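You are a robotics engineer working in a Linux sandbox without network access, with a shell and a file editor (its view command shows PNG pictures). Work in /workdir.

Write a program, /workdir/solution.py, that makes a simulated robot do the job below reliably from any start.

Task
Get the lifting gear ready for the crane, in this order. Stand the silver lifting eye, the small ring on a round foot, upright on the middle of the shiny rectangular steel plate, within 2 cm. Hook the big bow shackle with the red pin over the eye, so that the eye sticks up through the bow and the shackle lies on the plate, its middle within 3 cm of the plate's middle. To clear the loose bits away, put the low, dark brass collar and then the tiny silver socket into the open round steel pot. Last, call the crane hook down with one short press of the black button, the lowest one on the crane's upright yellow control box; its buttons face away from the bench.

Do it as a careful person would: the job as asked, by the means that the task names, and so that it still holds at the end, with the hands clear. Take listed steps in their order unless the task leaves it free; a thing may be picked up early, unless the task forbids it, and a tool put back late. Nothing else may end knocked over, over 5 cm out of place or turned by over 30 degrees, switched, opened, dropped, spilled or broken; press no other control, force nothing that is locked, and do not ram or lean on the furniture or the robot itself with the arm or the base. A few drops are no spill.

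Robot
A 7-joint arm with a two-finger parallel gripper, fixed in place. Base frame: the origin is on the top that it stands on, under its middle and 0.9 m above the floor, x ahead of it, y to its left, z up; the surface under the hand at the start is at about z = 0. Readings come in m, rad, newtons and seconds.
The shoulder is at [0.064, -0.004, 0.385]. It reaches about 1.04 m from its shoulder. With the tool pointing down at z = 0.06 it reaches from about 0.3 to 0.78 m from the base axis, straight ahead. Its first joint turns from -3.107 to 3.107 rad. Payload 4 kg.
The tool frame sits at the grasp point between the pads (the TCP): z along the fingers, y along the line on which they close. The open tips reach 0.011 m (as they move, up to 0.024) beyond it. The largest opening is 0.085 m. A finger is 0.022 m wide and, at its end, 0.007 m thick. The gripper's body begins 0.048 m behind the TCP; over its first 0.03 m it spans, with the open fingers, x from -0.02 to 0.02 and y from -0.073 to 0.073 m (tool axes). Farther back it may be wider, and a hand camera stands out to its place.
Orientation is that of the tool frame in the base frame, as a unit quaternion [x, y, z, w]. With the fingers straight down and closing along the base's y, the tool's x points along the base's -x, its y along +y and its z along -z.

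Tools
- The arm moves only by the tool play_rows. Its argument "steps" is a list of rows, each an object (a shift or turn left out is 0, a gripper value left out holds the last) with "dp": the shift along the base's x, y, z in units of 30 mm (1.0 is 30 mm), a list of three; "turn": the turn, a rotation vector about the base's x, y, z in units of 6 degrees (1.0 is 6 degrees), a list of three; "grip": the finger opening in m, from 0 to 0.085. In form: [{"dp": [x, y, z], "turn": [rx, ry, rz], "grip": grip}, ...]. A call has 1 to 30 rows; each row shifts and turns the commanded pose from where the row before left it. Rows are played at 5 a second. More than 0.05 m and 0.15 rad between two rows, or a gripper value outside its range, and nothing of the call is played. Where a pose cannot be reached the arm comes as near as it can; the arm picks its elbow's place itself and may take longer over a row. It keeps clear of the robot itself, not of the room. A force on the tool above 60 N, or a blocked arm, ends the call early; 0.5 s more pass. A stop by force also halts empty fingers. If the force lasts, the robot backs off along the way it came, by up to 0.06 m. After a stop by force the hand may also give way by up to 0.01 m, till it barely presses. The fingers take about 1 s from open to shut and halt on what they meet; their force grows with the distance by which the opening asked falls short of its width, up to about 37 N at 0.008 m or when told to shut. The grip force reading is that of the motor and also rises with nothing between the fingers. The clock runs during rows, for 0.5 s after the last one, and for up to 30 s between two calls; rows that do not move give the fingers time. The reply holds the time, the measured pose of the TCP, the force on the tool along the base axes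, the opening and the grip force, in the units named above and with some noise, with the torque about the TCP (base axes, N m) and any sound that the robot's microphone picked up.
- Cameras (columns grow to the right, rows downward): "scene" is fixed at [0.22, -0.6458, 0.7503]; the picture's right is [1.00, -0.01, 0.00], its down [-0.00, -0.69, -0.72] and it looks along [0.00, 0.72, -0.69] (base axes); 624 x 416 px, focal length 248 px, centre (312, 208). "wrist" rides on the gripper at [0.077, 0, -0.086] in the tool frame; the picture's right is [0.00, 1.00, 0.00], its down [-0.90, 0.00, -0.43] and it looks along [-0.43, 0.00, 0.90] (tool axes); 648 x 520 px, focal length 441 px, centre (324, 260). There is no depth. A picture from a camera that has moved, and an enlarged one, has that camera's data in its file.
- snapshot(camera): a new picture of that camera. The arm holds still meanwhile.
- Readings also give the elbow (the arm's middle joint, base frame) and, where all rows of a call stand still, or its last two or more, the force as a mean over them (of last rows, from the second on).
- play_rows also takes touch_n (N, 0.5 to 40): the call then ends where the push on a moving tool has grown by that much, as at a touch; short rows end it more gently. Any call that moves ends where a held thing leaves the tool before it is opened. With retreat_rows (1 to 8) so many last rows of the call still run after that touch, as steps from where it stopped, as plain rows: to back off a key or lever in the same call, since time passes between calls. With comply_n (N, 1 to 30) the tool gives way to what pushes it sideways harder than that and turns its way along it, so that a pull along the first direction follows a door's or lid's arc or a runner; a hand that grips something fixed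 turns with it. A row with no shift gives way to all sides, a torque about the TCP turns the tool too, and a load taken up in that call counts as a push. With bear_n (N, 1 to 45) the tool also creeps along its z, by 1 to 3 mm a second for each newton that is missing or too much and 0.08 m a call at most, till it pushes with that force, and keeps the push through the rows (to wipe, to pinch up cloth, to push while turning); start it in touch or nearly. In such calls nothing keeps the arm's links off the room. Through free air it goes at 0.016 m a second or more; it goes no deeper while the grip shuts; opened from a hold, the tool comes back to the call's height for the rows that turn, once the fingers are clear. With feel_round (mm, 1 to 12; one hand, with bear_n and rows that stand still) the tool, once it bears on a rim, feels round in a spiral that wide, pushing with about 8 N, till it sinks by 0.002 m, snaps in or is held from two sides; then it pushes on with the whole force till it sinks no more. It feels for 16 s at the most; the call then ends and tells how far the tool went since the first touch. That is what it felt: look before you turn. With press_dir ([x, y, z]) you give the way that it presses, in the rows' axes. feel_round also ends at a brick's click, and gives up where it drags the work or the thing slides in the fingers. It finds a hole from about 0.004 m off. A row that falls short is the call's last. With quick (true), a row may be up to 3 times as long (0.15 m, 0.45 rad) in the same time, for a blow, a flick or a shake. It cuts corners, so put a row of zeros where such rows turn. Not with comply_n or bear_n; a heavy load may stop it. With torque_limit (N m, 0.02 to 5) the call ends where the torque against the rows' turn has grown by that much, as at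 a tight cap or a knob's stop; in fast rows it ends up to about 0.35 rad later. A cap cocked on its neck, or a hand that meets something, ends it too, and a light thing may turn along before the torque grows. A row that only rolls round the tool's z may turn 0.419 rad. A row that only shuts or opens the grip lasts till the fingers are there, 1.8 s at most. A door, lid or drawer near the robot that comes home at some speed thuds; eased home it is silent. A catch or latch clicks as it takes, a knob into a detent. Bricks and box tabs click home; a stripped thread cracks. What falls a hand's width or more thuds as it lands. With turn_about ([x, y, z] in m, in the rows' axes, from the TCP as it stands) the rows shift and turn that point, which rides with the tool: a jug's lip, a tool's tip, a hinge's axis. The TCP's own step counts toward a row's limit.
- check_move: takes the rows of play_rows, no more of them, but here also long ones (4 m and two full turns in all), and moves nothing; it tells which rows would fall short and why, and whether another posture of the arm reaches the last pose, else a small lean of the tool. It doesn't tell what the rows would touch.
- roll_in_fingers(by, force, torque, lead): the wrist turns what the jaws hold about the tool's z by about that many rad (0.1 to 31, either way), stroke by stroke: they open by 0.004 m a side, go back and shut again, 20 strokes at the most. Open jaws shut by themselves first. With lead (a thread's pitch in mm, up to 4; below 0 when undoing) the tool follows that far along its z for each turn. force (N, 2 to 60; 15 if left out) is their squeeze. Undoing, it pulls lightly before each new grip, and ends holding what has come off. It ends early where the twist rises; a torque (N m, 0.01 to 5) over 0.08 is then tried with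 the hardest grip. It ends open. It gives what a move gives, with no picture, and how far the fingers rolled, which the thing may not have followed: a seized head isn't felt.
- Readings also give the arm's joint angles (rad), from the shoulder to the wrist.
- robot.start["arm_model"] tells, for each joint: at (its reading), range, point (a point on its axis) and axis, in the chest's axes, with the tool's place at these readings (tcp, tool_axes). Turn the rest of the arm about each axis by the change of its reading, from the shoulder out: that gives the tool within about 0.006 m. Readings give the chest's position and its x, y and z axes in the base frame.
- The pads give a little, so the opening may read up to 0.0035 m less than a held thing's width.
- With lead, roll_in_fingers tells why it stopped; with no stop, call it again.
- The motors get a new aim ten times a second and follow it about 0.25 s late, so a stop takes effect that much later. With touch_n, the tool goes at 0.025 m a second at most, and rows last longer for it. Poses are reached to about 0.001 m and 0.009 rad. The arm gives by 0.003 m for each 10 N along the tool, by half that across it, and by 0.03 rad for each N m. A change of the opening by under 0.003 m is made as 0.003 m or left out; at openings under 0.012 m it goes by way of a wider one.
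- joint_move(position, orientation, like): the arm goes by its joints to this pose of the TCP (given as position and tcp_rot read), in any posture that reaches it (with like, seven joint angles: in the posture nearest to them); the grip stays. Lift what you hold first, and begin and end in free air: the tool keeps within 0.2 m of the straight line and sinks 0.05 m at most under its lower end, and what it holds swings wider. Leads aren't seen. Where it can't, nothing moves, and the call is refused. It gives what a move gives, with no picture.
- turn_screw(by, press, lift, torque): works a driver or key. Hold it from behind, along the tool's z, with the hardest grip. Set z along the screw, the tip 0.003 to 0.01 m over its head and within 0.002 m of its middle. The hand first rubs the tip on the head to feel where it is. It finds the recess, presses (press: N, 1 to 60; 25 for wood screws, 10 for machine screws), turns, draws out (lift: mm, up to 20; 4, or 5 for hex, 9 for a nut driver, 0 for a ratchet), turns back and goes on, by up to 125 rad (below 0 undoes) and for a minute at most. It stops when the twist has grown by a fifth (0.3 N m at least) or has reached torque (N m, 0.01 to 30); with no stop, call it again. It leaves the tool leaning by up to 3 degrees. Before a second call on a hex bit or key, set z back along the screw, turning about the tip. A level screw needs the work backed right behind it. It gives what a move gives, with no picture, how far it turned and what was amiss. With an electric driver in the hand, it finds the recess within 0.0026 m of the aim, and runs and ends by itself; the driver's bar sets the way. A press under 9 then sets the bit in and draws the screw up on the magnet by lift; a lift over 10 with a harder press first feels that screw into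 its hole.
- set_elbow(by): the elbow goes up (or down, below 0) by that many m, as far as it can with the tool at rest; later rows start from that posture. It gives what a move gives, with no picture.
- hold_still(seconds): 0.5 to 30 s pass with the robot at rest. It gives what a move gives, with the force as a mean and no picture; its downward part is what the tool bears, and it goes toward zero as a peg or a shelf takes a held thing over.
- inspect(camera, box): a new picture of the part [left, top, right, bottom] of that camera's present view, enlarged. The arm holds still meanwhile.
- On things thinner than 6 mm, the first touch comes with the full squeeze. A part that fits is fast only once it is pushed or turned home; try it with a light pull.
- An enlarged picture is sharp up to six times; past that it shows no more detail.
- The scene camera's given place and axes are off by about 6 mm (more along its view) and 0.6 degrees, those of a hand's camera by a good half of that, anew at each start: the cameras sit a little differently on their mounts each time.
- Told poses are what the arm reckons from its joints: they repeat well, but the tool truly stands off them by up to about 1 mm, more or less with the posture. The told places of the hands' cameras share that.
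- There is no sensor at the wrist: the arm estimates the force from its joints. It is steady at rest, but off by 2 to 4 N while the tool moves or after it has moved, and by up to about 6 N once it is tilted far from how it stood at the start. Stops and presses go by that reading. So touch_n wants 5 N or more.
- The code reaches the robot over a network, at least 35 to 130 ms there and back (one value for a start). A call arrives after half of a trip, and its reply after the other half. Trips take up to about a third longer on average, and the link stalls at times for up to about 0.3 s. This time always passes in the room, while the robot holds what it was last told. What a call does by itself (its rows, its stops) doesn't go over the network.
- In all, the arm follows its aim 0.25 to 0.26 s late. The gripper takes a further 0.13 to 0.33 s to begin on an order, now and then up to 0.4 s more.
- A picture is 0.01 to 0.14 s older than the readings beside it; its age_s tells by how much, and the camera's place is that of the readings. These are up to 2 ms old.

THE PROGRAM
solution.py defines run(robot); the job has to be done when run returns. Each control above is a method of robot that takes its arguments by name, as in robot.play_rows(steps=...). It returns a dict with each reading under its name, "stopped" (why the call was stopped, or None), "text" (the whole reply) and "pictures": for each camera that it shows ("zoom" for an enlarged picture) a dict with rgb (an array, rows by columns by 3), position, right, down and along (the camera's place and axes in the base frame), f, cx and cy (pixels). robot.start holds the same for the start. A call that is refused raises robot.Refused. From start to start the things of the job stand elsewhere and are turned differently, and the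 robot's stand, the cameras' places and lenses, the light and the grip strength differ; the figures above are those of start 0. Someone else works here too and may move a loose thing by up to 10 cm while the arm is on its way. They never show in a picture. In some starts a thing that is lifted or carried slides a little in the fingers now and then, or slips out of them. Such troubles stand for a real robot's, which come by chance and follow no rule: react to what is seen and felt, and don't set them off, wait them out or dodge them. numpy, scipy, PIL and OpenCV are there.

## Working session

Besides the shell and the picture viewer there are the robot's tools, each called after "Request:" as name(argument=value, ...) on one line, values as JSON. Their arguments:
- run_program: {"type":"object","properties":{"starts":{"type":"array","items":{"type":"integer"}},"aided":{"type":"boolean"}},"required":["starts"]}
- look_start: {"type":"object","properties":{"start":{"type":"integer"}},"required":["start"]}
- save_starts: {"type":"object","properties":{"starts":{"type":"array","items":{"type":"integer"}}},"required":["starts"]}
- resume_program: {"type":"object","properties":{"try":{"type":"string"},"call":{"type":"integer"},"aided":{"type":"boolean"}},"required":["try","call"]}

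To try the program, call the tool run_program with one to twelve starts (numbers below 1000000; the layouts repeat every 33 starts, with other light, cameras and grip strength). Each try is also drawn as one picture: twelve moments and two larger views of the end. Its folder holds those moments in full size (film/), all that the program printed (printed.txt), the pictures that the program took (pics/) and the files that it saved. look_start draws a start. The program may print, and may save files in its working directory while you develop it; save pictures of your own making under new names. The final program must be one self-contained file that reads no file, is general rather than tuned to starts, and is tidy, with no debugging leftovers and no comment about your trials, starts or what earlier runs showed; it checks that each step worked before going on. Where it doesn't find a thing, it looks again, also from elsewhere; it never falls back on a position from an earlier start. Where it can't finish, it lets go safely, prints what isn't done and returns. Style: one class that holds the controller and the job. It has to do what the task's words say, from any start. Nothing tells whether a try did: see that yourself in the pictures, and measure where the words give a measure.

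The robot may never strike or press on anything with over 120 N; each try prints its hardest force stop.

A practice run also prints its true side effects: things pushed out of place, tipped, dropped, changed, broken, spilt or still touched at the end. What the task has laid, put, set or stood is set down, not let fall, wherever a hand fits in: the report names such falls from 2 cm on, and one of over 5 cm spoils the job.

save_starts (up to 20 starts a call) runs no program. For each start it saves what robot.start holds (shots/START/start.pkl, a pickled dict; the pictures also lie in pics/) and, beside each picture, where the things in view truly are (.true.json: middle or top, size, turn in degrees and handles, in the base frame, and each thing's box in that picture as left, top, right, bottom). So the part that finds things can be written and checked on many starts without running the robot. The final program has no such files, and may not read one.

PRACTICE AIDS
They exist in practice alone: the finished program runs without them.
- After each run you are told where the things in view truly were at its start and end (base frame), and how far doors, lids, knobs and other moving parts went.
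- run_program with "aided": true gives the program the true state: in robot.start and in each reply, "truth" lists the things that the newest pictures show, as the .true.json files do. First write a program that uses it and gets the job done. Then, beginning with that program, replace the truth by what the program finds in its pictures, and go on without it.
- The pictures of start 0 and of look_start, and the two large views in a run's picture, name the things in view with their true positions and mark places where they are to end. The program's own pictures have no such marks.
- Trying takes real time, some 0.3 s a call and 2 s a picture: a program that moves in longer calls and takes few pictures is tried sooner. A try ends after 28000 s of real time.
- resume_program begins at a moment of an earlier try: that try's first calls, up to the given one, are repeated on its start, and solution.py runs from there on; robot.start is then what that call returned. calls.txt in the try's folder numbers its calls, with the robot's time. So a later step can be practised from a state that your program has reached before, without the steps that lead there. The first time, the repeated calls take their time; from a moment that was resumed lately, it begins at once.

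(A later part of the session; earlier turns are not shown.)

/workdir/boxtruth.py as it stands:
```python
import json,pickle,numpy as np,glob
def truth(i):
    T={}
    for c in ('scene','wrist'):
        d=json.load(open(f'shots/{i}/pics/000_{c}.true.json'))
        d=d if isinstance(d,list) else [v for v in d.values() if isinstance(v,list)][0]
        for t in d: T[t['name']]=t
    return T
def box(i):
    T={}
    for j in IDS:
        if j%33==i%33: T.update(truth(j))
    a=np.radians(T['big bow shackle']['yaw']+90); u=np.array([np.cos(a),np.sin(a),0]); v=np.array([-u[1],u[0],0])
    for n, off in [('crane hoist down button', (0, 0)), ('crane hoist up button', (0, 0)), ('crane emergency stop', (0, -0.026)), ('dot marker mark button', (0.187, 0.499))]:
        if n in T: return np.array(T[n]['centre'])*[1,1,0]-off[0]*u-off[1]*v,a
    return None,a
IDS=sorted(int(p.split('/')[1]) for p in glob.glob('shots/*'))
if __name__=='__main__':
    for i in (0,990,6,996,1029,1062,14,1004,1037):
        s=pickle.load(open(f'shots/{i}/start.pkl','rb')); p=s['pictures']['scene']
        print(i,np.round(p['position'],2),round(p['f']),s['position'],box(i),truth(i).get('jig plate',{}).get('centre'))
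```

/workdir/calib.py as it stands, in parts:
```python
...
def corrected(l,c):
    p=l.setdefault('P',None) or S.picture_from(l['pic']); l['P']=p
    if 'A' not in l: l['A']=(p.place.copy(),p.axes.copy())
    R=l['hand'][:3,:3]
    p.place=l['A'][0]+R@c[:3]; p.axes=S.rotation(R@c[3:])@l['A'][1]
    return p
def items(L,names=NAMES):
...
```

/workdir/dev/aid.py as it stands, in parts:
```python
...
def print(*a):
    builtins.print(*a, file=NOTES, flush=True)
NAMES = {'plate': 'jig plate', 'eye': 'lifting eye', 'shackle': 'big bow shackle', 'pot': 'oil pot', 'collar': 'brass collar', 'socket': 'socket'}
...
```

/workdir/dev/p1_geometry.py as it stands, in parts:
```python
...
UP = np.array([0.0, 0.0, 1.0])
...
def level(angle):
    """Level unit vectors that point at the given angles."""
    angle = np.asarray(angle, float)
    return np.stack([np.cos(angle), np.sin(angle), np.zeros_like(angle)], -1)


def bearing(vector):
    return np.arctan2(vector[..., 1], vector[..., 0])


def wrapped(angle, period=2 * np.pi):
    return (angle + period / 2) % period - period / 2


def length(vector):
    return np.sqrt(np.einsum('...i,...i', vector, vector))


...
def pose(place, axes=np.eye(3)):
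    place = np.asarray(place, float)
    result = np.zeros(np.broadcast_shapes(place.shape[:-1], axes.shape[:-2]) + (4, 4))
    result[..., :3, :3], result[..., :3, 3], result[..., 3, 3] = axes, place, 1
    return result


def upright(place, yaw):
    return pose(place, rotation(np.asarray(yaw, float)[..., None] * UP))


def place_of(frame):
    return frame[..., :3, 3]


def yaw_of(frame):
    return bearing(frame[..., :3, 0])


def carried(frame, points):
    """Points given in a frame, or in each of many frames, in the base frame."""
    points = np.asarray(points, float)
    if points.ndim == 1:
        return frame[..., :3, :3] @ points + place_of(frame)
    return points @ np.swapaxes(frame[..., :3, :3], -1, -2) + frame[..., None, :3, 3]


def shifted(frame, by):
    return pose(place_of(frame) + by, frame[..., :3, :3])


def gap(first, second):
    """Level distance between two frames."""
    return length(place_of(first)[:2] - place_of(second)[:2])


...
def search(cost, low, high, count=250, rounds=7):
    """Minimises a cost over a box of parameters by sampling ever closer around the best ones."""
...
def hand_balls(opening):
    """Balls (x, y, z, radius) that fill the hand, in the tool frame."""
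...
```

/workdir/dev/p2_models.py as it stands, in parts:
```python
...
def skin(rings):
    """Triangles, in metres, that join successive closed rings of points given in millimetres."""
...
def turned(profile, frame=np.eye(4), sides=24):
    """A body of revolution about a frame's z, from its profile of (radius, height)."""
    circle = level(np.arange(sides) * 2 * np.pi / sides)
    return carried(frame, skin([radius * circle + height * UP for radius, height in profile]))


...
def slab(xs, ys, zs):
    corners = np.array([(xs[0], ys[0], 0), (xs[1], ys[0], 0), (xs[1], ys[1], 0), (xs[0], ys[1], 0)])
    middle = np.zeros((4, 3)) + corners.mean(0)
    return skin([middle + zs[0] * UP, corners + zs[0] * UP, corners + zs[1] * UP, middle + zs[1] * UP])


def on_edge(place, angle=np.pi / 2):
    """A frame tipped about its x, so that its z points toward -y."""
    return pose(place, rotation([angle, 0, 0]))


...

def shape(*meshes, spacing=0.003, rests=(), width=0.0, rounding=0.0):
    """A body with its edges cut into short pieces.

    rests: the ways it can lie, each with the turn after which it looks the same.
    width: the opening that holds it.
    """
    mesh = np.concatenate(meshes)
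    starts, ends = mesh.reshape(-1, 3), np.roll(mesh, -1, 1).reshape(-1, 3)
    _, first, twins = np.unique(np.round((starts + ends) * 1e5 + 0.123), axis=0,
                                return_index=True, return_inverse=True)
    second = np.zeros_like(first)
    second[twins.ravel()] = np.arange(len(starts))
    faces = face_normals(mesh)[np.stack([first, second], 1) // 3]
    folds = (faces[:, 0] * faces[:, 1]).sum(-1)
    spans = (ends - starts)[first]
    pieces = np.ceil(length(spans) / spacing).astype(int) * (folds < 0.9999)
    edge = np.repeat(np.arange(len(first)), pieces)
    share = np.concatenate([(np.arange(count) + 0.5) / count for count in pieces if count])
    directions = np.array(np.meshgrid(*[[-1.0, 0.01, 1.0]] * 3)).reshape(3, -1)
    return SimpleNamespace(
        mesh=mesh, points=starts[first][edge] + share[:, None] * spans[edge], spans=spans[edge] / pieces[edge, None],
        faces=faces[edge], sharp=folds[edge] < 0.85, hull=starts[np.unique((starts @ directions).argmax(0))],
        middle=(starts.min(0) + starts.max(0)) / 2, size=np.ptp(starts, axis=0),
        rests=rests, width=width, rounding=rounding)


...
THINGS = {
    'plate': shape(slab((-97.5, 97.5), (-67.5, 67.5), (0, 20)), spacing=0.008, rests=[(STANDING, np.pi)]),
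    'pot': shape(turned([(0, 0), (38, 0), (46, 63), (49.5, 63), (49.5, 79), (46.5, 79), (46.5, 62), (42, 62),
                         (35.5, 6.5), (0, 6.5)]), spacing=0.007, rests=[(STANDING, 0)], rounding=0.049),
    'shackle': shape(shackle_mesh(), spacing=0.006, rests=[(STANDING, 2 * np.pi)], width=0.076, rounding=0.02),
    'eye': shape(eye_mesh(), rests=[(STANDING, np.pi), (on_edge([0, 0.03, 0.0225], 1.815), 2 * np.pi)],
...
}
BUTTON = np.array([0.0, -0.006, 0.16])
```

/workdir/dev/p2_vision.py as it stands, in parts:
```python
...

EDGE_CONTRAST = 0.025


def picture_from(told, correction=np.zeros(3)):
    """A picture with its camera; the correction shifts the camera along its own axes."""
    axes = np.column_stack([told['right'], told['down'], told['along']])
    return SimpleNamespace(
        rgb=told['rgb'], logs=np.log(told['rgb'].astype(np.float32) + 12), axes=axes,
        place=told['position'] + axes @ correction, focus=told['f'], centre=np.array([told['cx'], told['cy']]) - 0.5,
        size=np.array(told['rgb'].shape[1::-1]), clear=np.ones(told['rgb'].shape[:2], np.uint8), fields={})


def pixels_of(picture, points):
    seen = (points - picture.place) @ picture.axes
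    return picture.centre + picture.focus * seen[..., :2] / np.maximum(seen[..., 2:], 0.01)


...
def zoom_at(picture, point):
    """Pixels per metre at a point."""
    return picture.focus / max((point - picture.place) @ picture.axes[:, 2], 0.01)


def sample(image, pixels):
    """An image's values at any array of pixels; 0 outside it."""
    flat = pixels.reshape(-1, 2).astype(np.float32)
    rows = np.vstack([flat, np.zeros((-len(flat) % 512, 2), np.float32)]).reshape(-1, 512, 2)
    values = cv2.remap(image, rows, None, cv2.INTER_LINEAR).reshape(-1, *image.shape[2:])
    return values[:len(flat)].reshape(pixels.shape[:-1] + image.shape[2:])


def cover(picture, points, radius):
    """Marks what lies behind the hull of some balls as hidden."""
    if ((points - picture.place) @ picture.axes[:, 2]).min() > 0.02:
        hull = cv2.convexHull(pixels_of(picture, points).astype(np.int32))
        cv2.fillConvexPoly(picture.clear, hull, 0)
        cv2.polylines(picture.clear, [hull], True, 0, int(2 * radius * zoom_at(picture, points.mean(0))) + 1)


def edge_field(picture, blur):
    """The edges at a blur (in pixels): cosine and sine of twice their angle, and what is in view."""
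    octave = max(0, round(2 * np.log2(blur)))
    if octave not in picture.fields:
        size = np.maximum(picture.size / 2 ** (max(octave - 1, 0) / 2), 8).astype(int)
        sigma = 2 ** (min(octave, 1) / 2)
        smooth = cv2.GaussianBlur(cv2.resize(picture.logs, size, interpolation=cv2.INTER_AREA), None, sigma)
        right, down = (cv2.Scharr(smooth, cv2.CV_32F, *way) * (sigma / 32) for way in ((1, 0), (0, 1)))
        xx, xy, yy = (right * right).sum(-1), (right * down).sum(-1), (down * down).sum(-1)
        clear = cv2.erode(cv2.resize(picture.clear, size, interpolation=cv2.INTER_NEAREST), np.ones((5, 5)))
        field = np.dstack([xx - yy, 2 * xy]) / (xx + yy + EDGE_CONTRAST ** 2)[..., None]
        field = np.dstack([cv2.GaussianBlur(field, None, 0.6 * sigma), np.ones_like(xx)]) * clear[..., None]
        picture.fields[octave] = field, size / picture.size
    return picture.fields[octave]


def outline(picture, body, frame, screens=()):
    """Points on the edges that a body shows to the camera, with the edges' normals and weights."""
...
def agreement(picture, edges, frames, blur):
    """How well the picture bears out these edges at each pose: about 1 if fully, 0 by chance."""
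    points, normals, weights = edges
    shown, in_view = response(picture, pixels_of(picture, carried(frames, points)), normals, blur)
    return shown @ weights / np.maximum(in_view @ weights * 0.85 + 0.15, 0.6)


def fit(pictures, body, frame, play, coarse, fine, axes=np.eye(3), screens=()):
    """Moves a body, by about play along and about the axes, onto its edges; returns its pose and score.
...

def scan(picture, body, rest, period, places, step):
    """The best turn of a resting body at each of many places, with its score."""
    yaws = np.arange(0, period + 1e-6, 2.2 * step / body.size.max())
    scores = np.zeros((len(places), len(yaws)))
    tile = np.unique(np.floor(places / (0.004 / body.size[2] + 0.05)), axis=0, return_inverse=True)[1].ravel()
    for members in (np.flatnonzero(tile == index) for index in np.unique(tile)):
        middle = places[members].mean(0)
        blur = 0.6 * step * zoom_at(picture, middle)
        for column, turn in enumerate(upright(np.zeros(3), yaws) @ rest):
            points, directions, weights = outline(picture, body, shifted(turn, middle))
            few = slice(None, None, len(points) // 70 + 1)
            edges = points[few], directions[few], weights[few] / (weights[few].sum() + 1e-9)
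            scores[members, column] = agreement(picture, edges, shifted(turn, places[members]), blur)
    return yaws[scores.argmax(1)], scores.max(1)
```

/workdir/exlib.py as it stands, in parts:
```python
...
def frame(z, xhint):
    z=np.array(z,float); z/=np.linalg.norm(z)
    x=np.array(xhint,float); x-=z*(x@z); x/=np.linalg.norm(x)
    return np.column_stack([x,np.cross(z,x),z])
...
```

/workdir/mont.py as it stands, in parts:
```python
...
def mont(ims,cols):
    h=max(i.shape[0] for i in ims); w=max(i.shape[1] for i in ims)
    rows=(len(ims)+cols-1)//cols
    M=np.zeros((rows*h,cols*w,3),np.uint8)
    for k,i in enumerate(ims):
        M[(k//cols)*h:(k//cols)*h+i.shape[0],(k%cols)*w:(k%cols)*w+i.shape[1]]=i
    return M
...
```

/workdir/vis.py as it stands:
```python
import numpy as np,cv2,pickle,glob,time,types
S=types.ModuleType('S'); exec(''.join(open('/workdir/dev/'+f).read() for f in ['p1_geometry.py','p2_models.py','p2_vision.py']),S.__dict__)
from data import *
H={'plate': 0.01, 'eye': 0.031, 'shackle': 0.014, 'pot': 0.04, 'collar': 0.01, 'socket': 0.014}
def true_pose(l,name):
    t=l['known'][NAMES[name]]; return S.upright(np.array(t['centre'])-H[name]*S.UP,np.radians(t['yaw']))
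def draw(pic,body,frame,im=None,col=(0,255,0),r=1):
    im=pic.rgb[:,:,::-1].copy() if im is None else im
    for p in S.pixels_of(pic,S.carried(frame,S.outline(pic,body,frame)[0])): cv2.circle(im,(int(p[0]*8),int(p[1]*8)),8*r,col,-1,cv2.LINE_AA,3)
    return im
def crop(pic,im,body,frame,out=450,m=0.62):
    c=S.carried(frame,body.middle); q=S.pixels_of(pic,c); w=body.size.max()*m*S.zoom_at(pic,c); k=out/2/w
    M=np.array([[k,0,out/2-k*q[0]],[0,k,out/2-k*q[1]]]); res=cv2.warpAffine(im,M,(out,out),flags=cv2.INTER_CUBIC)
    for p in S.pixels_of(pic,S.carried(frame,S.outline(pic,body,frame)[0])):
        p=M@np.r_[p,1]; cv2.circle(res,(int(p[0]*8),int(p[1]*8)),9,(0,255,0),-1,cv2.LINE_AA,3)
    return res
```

```bash
cd /workdir; export OMP_NUM_THREADS=1 OPENBLAS_NUM_THREADS=1; python - <<'E'
s=open('dev/p2_models.py').read()
s=s.replace('''def shape(*meshes''','''def box_mesh():
    corners = [(25, 55), (-25, 55), (-25, 17), (25, 17)]
    rings = [[np.array([*corner, height]) + radius * level((quarter + share) * np.pi / 2)
              for quarter, corner in enumerate(corners) for share in np.linspace(0, 1, 5)]
             for radius, height in ((0, 88), (5, 89.3), (8.7, 93), (10, 98), (10, 364), (8.7, 369), (5, 372.7), (0, 374))]
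    lids = [slab((-25, 25), (17, 55), (88, 374))]
    keys = [turned([(14, -7), (14, -1), (11.5, -1), (11.5, 7), (0, 7)], on_edge([0, 0, height]), 16)
            for height in (0.16, 0.23)]
    return np.concatenate([skin(rings), slab((-15, 15), (65, 85), (-40, 315))] + lids + keys)


def shape(*meshes''')
s=s.replace("BUTTON = np","BOX = shape(box_mesh(), spacing=0.006)\nBUTTON = np")
open('dev/p2_models.py','w').write(s)
s=open('dev/p2_vision.py').read()
a=s.index("def picture_from("); b=s.index("def pixels_of(")
s=s[:a]+'''def picture_from(told, correction=np.eye(4)):
    """A picture with its camera, whose pose may be corrected in its own frame."""
    camera = pose(told['position'], np.column_stack([told['right'], told['down'], told['along']])) @ correction
    logs = np.log(told['rgb'].astype(np.float32) + 12)
    return SimpleNamespace(
        logs=logs, colours=cv2.GaussianBlur(logs, None, 0.7) @ HUE_TINT_LIGHT, place=place_of(camera),
        axes=camera[:3, :3], focus=told['f'], centre=np.array([told['cx'], told['cy']]) - 0.5,
        size=np.array(logs.shape[1::-1]), clear=np.ones(logs.shape[:2], np.uint8), fields={})


def wood_colour(picture):
    """The colour of the bench: the commonest warm one around the robot."""
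    colours = sample(picture.colours, pixels_of(picture, GROUND[::3, ::3]))[length(GROUND[::3, ::3]) < 0.8]
    colours = colours[(abs(colours[:, 0] - 0.5) < 0.45) & (abs(colours[:, 1] - 0.045) < 0.06)]
    return np.median(colours[colours[:, 0] > np.percentile(colours[:, 0], 90) - 0.15], 0)


def stuffs(picture, wood):
    """Masks of what the picture shows, told apart by how their colours differ from the wood's."""
    hue, tint, light = np.moveaxis(picture.colours - wood, -1, 0)
    plain = (abs(tint) < 0.13) & (light > -0.9)
    masks = {'wood': plain & (abs(hue) < 0.27), 'steel': plain & (abs(hue + 0.52) < 0.25), 'dark': light < -0.9,
             'red': tint < -0.22, 'yellow': (hue > 0.5) & (tint > 0.33)}
    return {stuff: np.float32(mask & (picture.clear > 0)) for stuff, mask in masks.items()}


'''+s[b:]
s=s.replace("EDGE_CONTRAST = 0.025\n","""EDGE_CONTRAST = 0.025
HUE_TINT_LIGHT = np.float32([[1, -1 / 2, 1 / 3], [0, 1, 1 / 3], [-1, -1 / 2, 1 / 3]])
CELL = 0.005
GROUND = np.dstack([*np.meshgrid(*[np.arange(-220, 221) * CELL] * 2), np.zeros((441, 441))])
""")
s+='''

def box_in(picture):
    """The control box's frame, from its yellow and from the bench's edge behind it, or None."""
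    masks, places = stuffs(picture, wood_colour(picture)), GROUND[::2, ::2].reshape(-1, 1, 3)
    aside = level(bearing(places - picture.place) + np.pi / 2)

    def yellow(offsets):
        across, height = np.array(offsets).T[..., None]
        return sample(masks['yellow'], pixels_of(picture, places + across * aside + height * UP)).mean(-1)

    heights = np.linspace(0.095, 0.375, 12)
    scores = (yellow([(across, height) for across in (-0.025, 0, 0.025) for height in heights])
              - yellow([(across, height) for across in (-0.06, 0.06) for height in heights[::2]])
              - yellow([(0, 0.03), (0, 0.05), (0, 0.42), (0, 0.44)]))
    if scores.max() < 0.3:
        return None
    middle = places[scores.argmax(), 0]
    strip = np.array([(along, across, 0) for along in np.linspace(-0.6, 0.6, 60) for across in (0.01, 0.03, 0.07)])

    def cost(parameters):
        edge = upright(middle + level(parameters[:, 0] + np.pi / 2) * parameters[:, 1:], parameters[:, 0])
        inside, outside = (sample(masks['wood'], pixels_of(picture, carried(edge, strip * [1, side, 1])))
                           for side in (1, -1))
        return (outside - inside).mean(-1)

    yaw = search(cost, [bearing(middle) - 0.3, -0.06], [bearing(middle) + 1.5, 0.12])[0]
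    return upright(middle, yaw) @ pose([0, -0.036, 0])
'''
open('dev/p2_vision.py','w').write(s)
E
cat > t3.py <<'E'
from calib import *
import boxtruth as B
np.set_printoptions(precision=2,suppress=True,linewidth=200)
R=[];t=time.time()
for i in B.IDS:
    s=pickle.load(open(f'shots/{i}/start.pkl','rb')); o,a=B.box(i); bx=S.upright(o,a)
    p=S.picture_from(s['pictures']['scene']); f=S.box_in(p)
    if f is None: print(i,'none'); continue
    g,sc=S.fit([p],S.BOX,f,(0.05,0.05,0,0,0,0),0.008,0.004)
    e=lambda f:np.r_[S.carried(np.linalg.inv(bx),f[:3,3])[:2]*1000,np.degrees(S.wrapped(S.yaw_of(f)-a))]
    R.append(np.r_[e(f),e(g)[:2],sc,np.degrees(S.wrapped(a-S.bearing(o)))])
    if abs(R[-1][[0,1,3,4]]).max()>30 or abs(R[-1][2])>3: print(i,R[-1])
R=np.array(R); print(time.time()-t)
for q in (0,5,50,95,100): print(np.nanpercentile(R,q,axis=0))
E
python t3.py
```

```text
0 [ -7.88  12.09  10.02 -27.68   5.95   0.67  36.1 ]
2 [-30.46 -11.2   12.09   6.37   0.1    0.58  38.51]
3 [17.46  8.42  8.72  9.6   6.63  0.7  41.52]
4 [-10.34   4.44   4.93 -21.4    0.9    0.66  38.47]
7 [-24.94  -2.67   4.2  -10.37   2.77   0.55  36.13]
9 [-22.64  -1.6    8.57   1.59   5.88   0.69  41.52]
11 [16.55 19.88 15.27  0.9  18.67  0.68 36.1 ]
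15 [-10.99   8.69  11.23  -7.44  12.15   0.66  36.14]
16 [36.88 16.33  0.17  0.12  1.63  0.44 25.6 ]
17 [ -7.02  28.01   1.56 -28.4   69.99   0.74  25.66]
18 [-5.91 -1.94  3.33  6.2   2.21  0.65 41.52]
19 [-41.86  -2.77  -0.23 -34.87  -9.52   0.57  36.13]
20 [ -6.18  18.05   2.9  -18.02  45.81   0.7   25.66]
21 [ -7.59   8.     0.65 -12.9   41.29   0.76  38.51]
22 [-12.82   8.37   8.27  -2.95   7.2    0.62  41.52]
24 [-23.51  -1.72   7.16 -10.59   0.47   0.6   41.52]
25 [-9.49 -0.98 13.68  8.08  2.6   0.55 41.52]
29 [22.4  48.    0.64 -1.29  3.77  0.53 41.15]
30 [ 52.41 -13.     0.66   7.83   2.85   0.77  41.46]
31 [-35.33  32.75   0.04 -40.84  50.15   0.77  36.1 ]
32 [ 12.45   7.     0.72 -40.77  12.85   0.72  41.46]
990 [31.28 11.66  4.78 24.87 13.04  0.73 36.1 ]
991 none
992 [-20.1   -1.12  12.68   0.13   3.04   0.58  38.51]
994 [ -9.98   4.47   5.51 -15.16   3.48   0.7   38.47]
996 [ 35.47 -40.07  -0.95  -2.02  20.59   0.76  25.58]
997 [17.02 19.65 14.87 18.74 21.04  0.66 36.13]
999 [-17.41 108.     0.95 -15.67  66.26   0.74  41.52]
1000 [ -9.8   -4.77   4.66 -26.46  27.65   0.73  25.6 ]
1001 [-22.41  -2.12   9.39 -21.59   0.37   0.71  36.1 ]
1002 [-12.22   8.47   9.23 -11.53  10.49   0.65  41.52]
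1003 [  3.44 -10.79  14.64  14.41  -6.6    0.71  25.6 ]
1004 [ 8.56 44.61  0.12 14.38 34.52  0.76 25.6 ]
1005 [ 8.77  8.64 10.84 11.6   8.64  0.66 36.14]
1006 [ 15.46 -33.17  -0.15  -3.33  -7.06   0.46  25.6 ]
1007 [ -7.63 -32.     0.58 -11.4  -17.26   0.75  25.66]
1008 [17.06 11.3  24.73 21.24 15.57  0.48 41.52]
1009 [25.57  4.49  5.81 -5.99  2.85  0.71 36.13]
1014 [ 6.56 -1.71  7.28  5.21  1.72  0.61 41.52]
1015 [-38.13  -2.    -0.21  -5.69   4.58   0.59  41.52]
1020 [82.15  7.    0.24  9.78  6.82  0.72 41.46]
1021 [50.05 -9.67  0.87 -3.63 11.46  0.62 36.1 ]
1029 [ 28.77 -33.01  -0.34   1.42  23.52   0.75  25.58]
1043 [-17.49  18.     0.81 -18.78  40.     0.8   25.66]
1062 [ 28.92 -61.29  -0.12  -8.8    7.06   0.77  25.58]
1070 [ 2.91 -1.31 25.74  0.19 -3.82  0.52 25.6 ]
17.885226011276245
[-41.86 -61.29  -0.95 -40.84 -17.26   0.44  25.58]
[-29.08 -32.45  -0.25 -28.95  -6.08   0.48  25.59]
[-6.04  4.48  0.84 -3.4   5.91  0.66 36.13]
[36.1  30.15 14.74 14.39 43.32  0.77 41.52]
[ 82.15 108.    25.74  24.87  69.99   0.81  41.52]
```

```bash
cd /workdir; export OMP_NUM_THREADS=1 OPENBLAS_NUM_THREADS=1; cat > t5.py <<'E'
from calib import *
import boxtruth as B
np.set_printoptions(precision=1,suppress=True,linewidth=200)
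seen=set()
for name,L in logs('runs/0[01][80]_*'):
    if name[4:] in seen: continue
    seen.add(name[4:])
    for l in L:
        if l['tag']=='box':
            p=S.picture_from(l['pic']); out=[]
            for z in (0,0.025):
                g,sc=S.fit([p],S.BOX,S.shifted(l['box'],[0.02,-0.02,0]),(0.07,0.07,z,0,0,0),0.006,0.0015)
                out+=[S.carried(np.linalg.inv(l['box']),g[:3,3])*1000,round(sc,2)]
            print(name,*out)
ims=[]
for i in (2,11,991,1008,1070,1003):
    s=pickle.load(open(f'shots/{i}/start.pkl','rb')); p=S.picture_from(s['pictures']['scene']); w=S.wood_colour(p); m=S.stuffs(p,w); print(i,w*100)
    im=s['pictures']['scene']['rgb'][:,:,::-1].copy(); im[m['wood']>0]//=np.uint8([1,1,3]); im[m['yellow']>0]=(255,0,255); ims.append(im)
cv2.imwrite('view/a.png',mont(ims,3))
E
python t5.py
```

```text
Traceback (most recent call last):
  File "/workdir/t5.py", line 12, in <module>
    g,sc=S.fit([p],S.BOX,S.shifted(l['box'],[0.02,-0.02,0]),(0.07,0.07,z,0,0,0),0.006,0.0015)
                                   ~^^^^^^^
KeyError: 'box'
```

View /workdir/view/a.png

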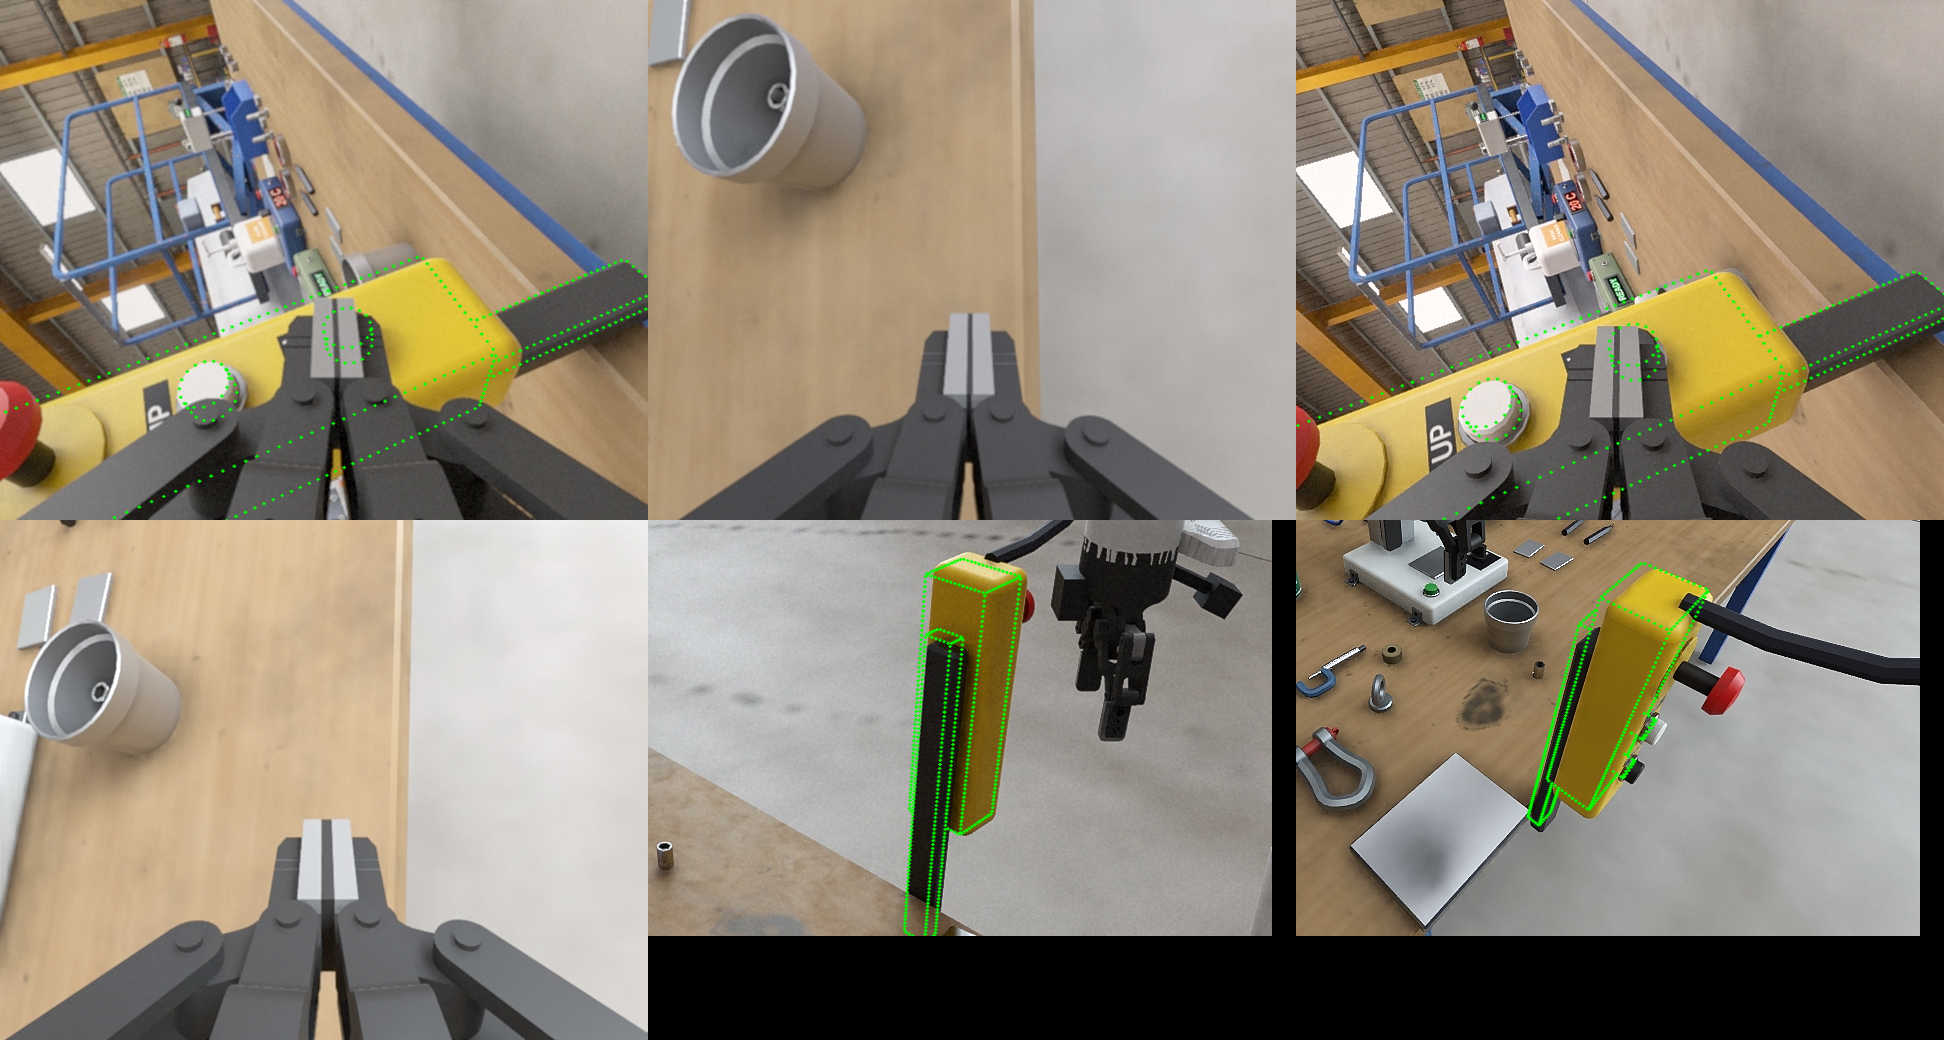

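```bash
cd /workdir; export OMP_NUM_THREADS=1 OPENBLAS_NUM_THREADS=1; sed -i "s/        if l\['tag'\]=='box':/        if l['tag']=='box':\n            l['box']=S.upright(*B.box(int(name[9:])))/" t5.py; python t5.py
```

```text
008_start11 [-14.5  10.9   0. ] 0.65 [ 65.7  36.  -37.5] 0.64
008_start13 [-19.7  21.3   0. ] 0.68 [-48.2  61.9  24.5] 0.7
008_start16 [2.5 0.4 0. ] 0.49 [ 6.7 -4.5 20.7] 0.53
008_start21 [-11.9  36.7   0. ] 0.69 [-31.1  85.   22.7] 0.75
008_start27 [-10.9  10.1   0. ] 0.64 [-17.6   2.4   6.1] 0.63
008_start32 [-44.4  12.3   0. ] 0.71 [  9.1  10.9 -24.9] 0.75
008_start5 [2.3 4.6 0. ] 0.65 [-2.3 -0.   5.5] 0.66
008_start9 [-3.1  2.3  0. ] 0.67 [-2.2  2.5 -0.3] 0.67
010_start0 [-35.    2.5   0. ] 0.64 [-19.9   6.8  -7.6] 0.65
010_start1 [-9.8  5.   0. ] 0.55 [-14.4   2.9  18.3] 0.66
010_start10 [-27.1   5.9   0. ] 0.72 [-35.7  14.7   4.3] 0.72
010_start12 [-0.3  2.1  0. ] 0.58 [-11.7   0.6  10.8] 0.65
010_start2 [-0.6 -5.1  0. ] 0.52 [-7.7 -7.5  5.3] 0.6
010_start3 [6.1 3.6 0. ] 0.67 [-1.1  2.5  3.8] 0.68
010_start4 [-25.   -1.3   0. ] 0.68 [-12.    1.   -8.1] 0.68
010_start7 [-9.3  3.8  0. ] 0.52 [-23.8   0.5   5.9] 0.52
010_start8 [-2.5  7.9  0. ] 0.5 [-5.2  0.8 12. ] 0.5
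2 [ 46.6   5.4 485.5]
11 [ 56.1   5.7 487.2]
991 [ 64.6   4.6 481.4]
1008 [ 62.3   4.6 487.5]
1070 [ 55.1   5.6 488.2]
1003 [ 48.4   3.7 488.1]
```

View /workdir/view/a.png

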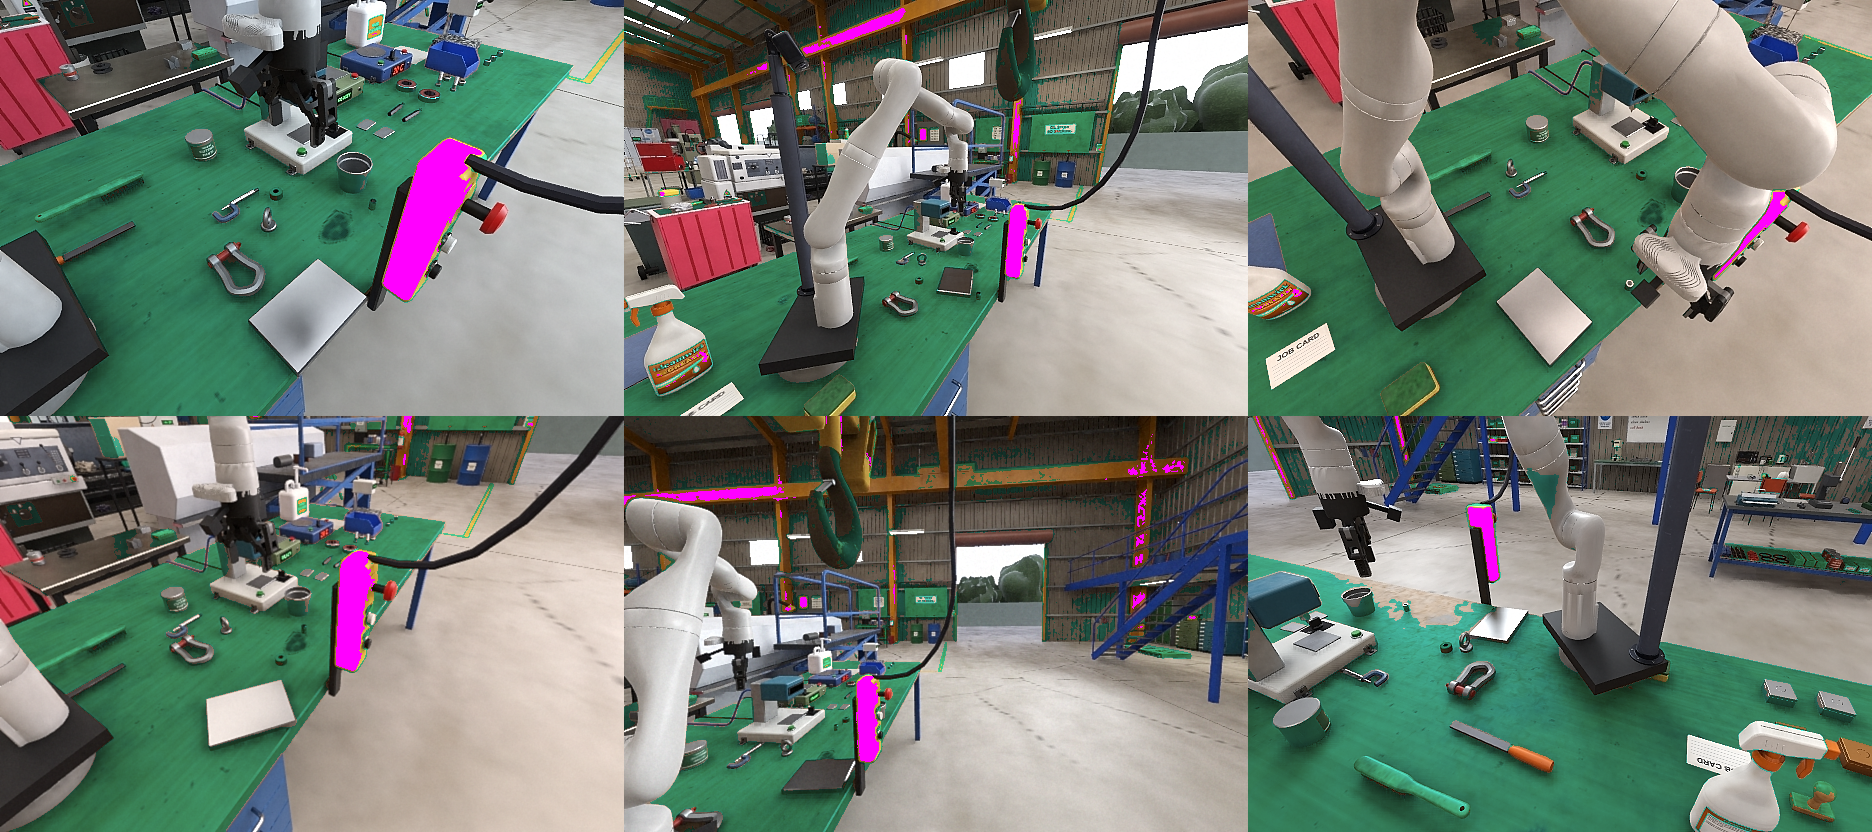

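```bash
cd /workdir; export OMP_NUM_THREADS=1 OPENBLAS_NUM_THREADS=1; cat > t5.py <<'E'
from calib import *
import boxtruth as B
np.set_printoptions(precision=2,suppress=True,linewidth=200)
for i in (2,1008):
    s=pickle.load(open(f'shots/{i}/start.pkl','rb')); p=S.picture_from(s['pictures']['scene']); m=S.stuffs(p,S.wood_colour(p)); bx=S.upright(*B.box(i))
    g=np.array([[(u,v,0) for u in np.arange(-.6,.6,.04)] for v in np.arange(-.04,.2,.02)])
    q=S.pixels_of(p,S.carried(bx,g)); w=S.sample(m['wood'],q); c=S.sample(p.clear,q)
    for r,cc in zip(w,c): print(''.join(' ' if not k else '#' if x>.5 else '.' for x,k in zip(r,cc)))
    print()
E
python t5.py
```

```text
          ....................
          ....................
         .....................
         ..........#..........
        .............###......
        ...................#..
       ###....................
       ###.....#..............
      ####.....###............
      ####.....####...........
      ####.....#####..........
     #####.....######.........

       .......................
      ........................
      ........................
      ........................
      ........................
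     .........................
     ##########......#..####..
     ######.####.........###..
    ######..#####.......#####.
    ######..######..........#.
    #####....######...........
   ######....#######..........
```

```bash
cd /workdir; export OMP_NUM_THREADS=1 OPENBLAS_NUM_THREADS=1; python - <<'E'
s=open('dev/p2_vision.py').read()
a=s.index("    strip = np.array([(along")
s=s[:a]+'''    strip = np.array([(along, across, 0) for along in np.linspace(-0.7, 0.7, 60) for across in (0.008, 0.02, 0.04)])

    def cost(parameters):
        edge = upright(middle + level(parameters[:, 0] + np.pi / 2) * parameters[:, 1:], parameters[:, 0])
        inside, outside = (pixels_of(picture, carried(edge, strip * [1, side, 1])) for side in (1, -1))
        return -(sample(masks['wood'], inside) * sample(1 - masks['wood'], outside)).mean(-1)

    yaw = search(cost, [bearing(middle) - 0.3, -0.08], [bearing(middle) + 1.5, 0.14], count=600)[0]
    return upright(middle, yaw) @ pose([0, -0.036, 0])
'''
open('dev/p2_vision.py','w').write(s)
E
sed -i 's/if abs(R\[-1\]\[\[0,1,3,4\]\]).max()>30 or abs(R\[-1\]\[2\])>3/if abs(R[-1][[3,4]]).max()>45 or abs(R[-1][2])>2/' t3.py; python t3.py
```

```text
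2 [-30.17 -11.14  12.57   6.6    0.27   0.58  38.51]
3 [15.57  8.18  5.69  7.73  5.37  0.7  41.52]
4 [ -9.55   4.51   6.19 -20.01   1.93   0.66  38.47]
7 [-26.16  -2.74   2.26 -11.49   2.02   0.52  36.13]
9 [-24.7   -1.85   5.25  -0.36   4.57   0.68  41.52]
11 [16.98 20.   15.98  1.21 19.14  0.67 36.1 ]
12 [-16.16  -1.95   2.94   0.5    4.58   0.62  41.52]
15 [-12.15   8.48   9.35  -8.27  11.4    0.68  36.14]
17 [ -7.08  28.01   1.46 -28.45  69.92   0.74  25.66]
18 [-5.15 -1.89  4.53  6.88  2.53  0.65 41.52]
20 [ -6.12  18.05   2.99 -17.99  45.9    0.7   25.66]
22 [-13.53   8.28   7.13  -3.64   6.81   0.61  41.52]
24 [-24.15  -1.79   6.13 -11.23   0.11   0.59  41.52]
31 [-34.91  32.76   0.71 -40.45  50.54   0.77  36.1 ]
990 [31.16 11.65  4.58 24.77 12.98  0.73 36.1 ]
991 none
992 [-19.38  -0.95  13.86   0.84   3.62   0.57  38.51]
993 [ 5.47  8.17  5.54  6.17  6.52  0.61 41.52]
994 [ -9.2    4.56   6.76 -14.     4.59   0.7   38.47]
997 [17.34 19.74 15.4  18.89 21.22  0.66 36.13]
999 [-17.6  108.     0.64 -15.91  65.82   0.74  41.52]
1000 [-10.2   -4.8    4.02 -26.57  27.17   0.73  25.6 ]
1001 [-22.29  -2.1    9.59 -21.06   0.63   0.71  36.1 ]
1002 [-13.93   8.23   6.5  -13.42   9.36   0.64  41.52]
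1003 [-29.05  -3.32 -40.53 -28.94  -2.62   0.6   25.6 ]
1005 [ 7.16  8.37  8.25 10.47  7.67  0.68 36.14]
1008 [16.48 11.04 23.72 21.14 15.09  0.48 41.52]
1009 [25.25  4.46  5.3  -6.31  2.67  0.71 36.13]
1014 [ 5.49 -1.83  5.56  4.3   1.09  0.6  41.52]
1029 [ 31.48 -32.92   3.96   2.42  28.86   0.78  25.58]
1030 [ 16.13  11.4    2.04 -23.43  13.66   0.71  36.13]
1062 [ 27.66 -61.27  -2.13 -10.64   6.5    0.76  25.58]
1070 [ 2.94 -1.3  25.8   0.22 -3.8   0.52 25.6 ]
20.838131427764893
[-42.06 -61.27 -40.53 -41.06 -17.25   0.44  25.58]
[-29.55 -32.41  -0.54 -31.35  -5.49   0.48  25.59]
[-6.6   4.54  0.67 -3.73  5.05  0.65 36.13]
[36.34 30.15 14.55 12.19 42.62  0.78 41.52]
[ 82.06 108.    25.8   24.77  69.92   0.81  41.52]
```

```bash
cd /workdir; export OMP_NUM_THREADS=1 OPENBLAS_NUM_THREADS=1; python - <<'E'
s=open('dev/p2_vision.py').read()
s=s.replace("np.linspace(-0.7, 0.7, 60)","np.linspace(-1.1, 1.1, 80)").replace("sample(1 - masks['wood'], outside)","sample(beyond, outside)")
s=s.replace("    strip = np.array([(along","    beyond = 1 - np.maximum(masks['wood'], cv2.dilate(masks['yellow'], np.ones((25, 25))))\n    strip = np.array([(along")
open('dev/p2_vision.py','w').write(s)
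E
python t3.py
```

```text
17 [ -8.01  28.    -0.02 -29.19  69.2    0.7   25.66]
31 [-34.64  32.76   1.13 -40.26  50.88   0.77  36.1 ]
991 none
999 [-17.67 108.     0.53 -15.99  65.61   0.74  41.52]
1000 [-14.85  -4.82  -3.38 -31.88  25.43   0.72  25.6 ]
1017 [-16.73 -11.98   2.02   2.49  -5.23   0.58  32.7 ]
23.67591118812561
[-41.82 -61.29  -3.38 -43.37 -18.54   0.44  25.58]
[-31.73 -32.45  -1.27 -32.73  -8.17   0.5   25.59]
[-7.6   4.31 -0.02 -5.25  4.74  0.64 36.13]
[36.24 30.14  1.13  8.98 41.67  0.78 41.52]
[ 82.16 108.     2.02  25.24  69.2    0.81  41.52]
```

```bash
cd /workdir; export OMP_NUM_THREADS=1 OPENBLAS_NUM_THREADS=1; python - <<'E'
s=open('dev/p2_vision.py').read()
a=s.index("def cover("); b=s.index("def edge_field(")
s=s[:a]+'''def cover(picture, frame, balls):
    """Marks what lies behind the hull of some balls, given in a frame, as hidden."""
    circle = level(np.arange(8) * np.pi / 4) @ picture.axes.T
    rims = pixels_of(picture, carried(frame, balls[:, :3])[:, None] + balls[:, 3, None, None] * circle)
    cv2.fillConvexPoly(picture.clear, cv2.convexHull(rims.reshape(-1, 2).astype(np.int32)), 0)


def silhouette(picture, body, frame, border=0.0):
    mask = np.zeros_like(picture.clear)
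    for triangle in np.int32(pixels_of(picture, carried(frame, body.mesh)) * 8):
        cv2.fillConvexPoly(mask, triangle, 1, shift=3)
    return cv2.distanceTransform(1 - mask, cv2.DIST_L2, 3) <= border * zoom_at(picture, place_of(frame))


'''+s[b:]
a=s.index("def scan("); b=s.index("def box_in(")
s=s[:a]+'''def scan(picture, body, rest, places):
    """The likeliest few poses of a resting body among many places."""
    yaws = np.arange(0, rest.period + 1e-6, 2.5 * body.step / body.size.max())
    turns, scores = upright(np.zeros(3), yaws) @ rest.frame, np.zeros((len(places), len(yaws)))
    tiles = np.floor(places / (0.04 + 0.4 * body.step / body.size[2])) @ [1000, 1, 0]
    for members in (np.flatnonzero(tiles == tile) for tile in np.unique(tiles)):
        middle = places[members].mean(0)
        blur = 0.5 * body.step * zoom_at(picture, middle)
        for column, turn in enumerate(turns):
            points, normals, weights = outline(picture, body, shifted(turn, middle))
            few = np.searchsorted(np.cumsum(weights), np.linspace(0, weights.sum(), 60, endpoint=False))
            edges = points[few], normals[few], np.full(60, 1 / 60)
            scores[members, column] = agreement(picture, edges, shifted(turn, places[members]), blur)
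    frames = []
    while len(frames) < 4 and scores.max(initial=0) > 0.2:
        row, column = np.unravel_index(scores.argmax(), scores.shape)
        frames.append(shifted(turns[column], places[row]))
        scores[length(places - places[row]) < 3 * body.step] = 0
    return frames


'''+s[b:]
open('dev/p2_vision.py','w').write(s)
E
cat > t6.py <<'E'
from calib import *
import sys
from types import SimpleNamespace as NS
C=pickle.load(open('calib_pad.pkl','rb'))
STEP=dict(plate=0.012,pot=0.008,shackle=0.008,eye=0.004,collar=0.004,socket=0.0025)
for n in STEP: S.THINGS[n].step=STEP[n]
def fingers(p,l):
    b=S.hand_balls(l['opening'])[:32].reshape(2,2,8,4)+[0,0,0,0.002]
    for side in (0,1):
        for part in (slice(0,4),slice(3,8)): S.cover(p,l['hand'],b[:,side,part].reshape(-1,4))
R=[];T={n:0 for n in STEP}
for name,L in logs(sys.argv[1]):
    wood=None
    for l in [l for l in L if l['tag'] in('survey0','survey1','survey2','survey3','survey4')][:5]:
        p=corrected(l,C[name]); fingers(p,l)
        if wood is None: wood=S.wood_colour(p)
        M=S.stuffs(p,wood)
        for n,body in S.THINGS.items():
            t=time.time()
            g=np.dstack([*np.meshgrid(*[np.arange(-1,1,body.step)]*2)]).reshape(-1,2); g=np.c_[g,np.zeros(len(g))]; g=g[S.length(g)<0.95]
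            g=g[S.carried(np.linalg.inv(l['box']),g)[:,1]>0.08]
            k=int(body.size.max()*0.7*S.zoom_at(p,g.mean(0)*0+p.place*[1,1,0]))|1
            odd=cv2.blur(M['dark' if n=='collar' else 'steel']+(M['dark'] if n=='socket' else 0),(k,k))
            g=g[S.sample(odd,S.pixels_of(p,g+body.size[2]*0.8*S.UP))>(0.05 if n in('collar','socket') else 0.15)]
            rest=NS(frame=body.rests[0][0],period=body.rests[0][1])
            tp=true_pose(l,n) if NAMES[n] in l['known'] else None
            vis=0 if tp is None else S.sample(p.clear.astype(np.float32),S.pixels_of(p,S.carried(tp,body.hull))).mean()
            hit=False
            for f in S.scan(p,body,rest,g):
                f,sc=S.fit([p],body,f,(body.step,body.step,0,0,0,2*body.step/body.size.max()*(rest.period>0)),body.step*0.4,0.001)
                m=S.silhouette(p,body,f)&(p.clear>0); ring=S.silhouette(p,body,f,0.008)&~S.silhouette(p,body,f,0.003)&(p.clear>0)
                ok=tp is not None and S.gap(f,tp)<0.008; hit|=ok
                R.append(dict(start=name,tag=l['tag'],n=n,ok=ok,sc=sc,vis=vis,uv=S.carried(np.linalg.inv(l['box']),f[:3,3])[:2],ring=M['wood'][ring].mean() if ring.any() else 0,**{k:M[k][m].mean() if m.any() else 0 for k in M}))
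            if vis>0.95 and not hit: print('missed',name,l['tag'],n)
            T[n]+=time.time()-t
pickle.dump(R,open(sys.argv[2],'wb')); print({k:round(v) for k,v in T.items()})
E
(timeout 550 python t6.py 'runs/010_start[0-5]' r1.pkl & timeout 550 python t6.py 'runs/010_start[7-9]' r2.pkl; wait)
```

```text
missed 010_start7 survey3 eye
missed 010_start8 survey1 eye
missed 010_start8 survey3 eye
missed 010_start9 survey0 eye
missed 010_start9 survey1 eye
{'plate': 3, 'pot': 2, 'shackle': 16, 'eye': 31, 'collar': 1, 'socket': 2}
missed 010_start0 survey1 eye
missed 010_start0 survey2 eye
missed 010_start0 survey3 eye
missed 010_start1 survey2 eye
missed 010_start2 survey1 eye
missed 010_start2 survey3 eye
missed 010_start2 survey4 eye
missed 010_start3 survey1 eye
missed 010_start3 survey2 eye
missed 010_start4 survey0 eye
missed 010_start4 survey1 eye
missed 010_start5 survey2 eye
{'plate': 6, 'pot': 4, 'shackle': 34, 'eye': 63, 'collar': 3, 'socket': 5}
```

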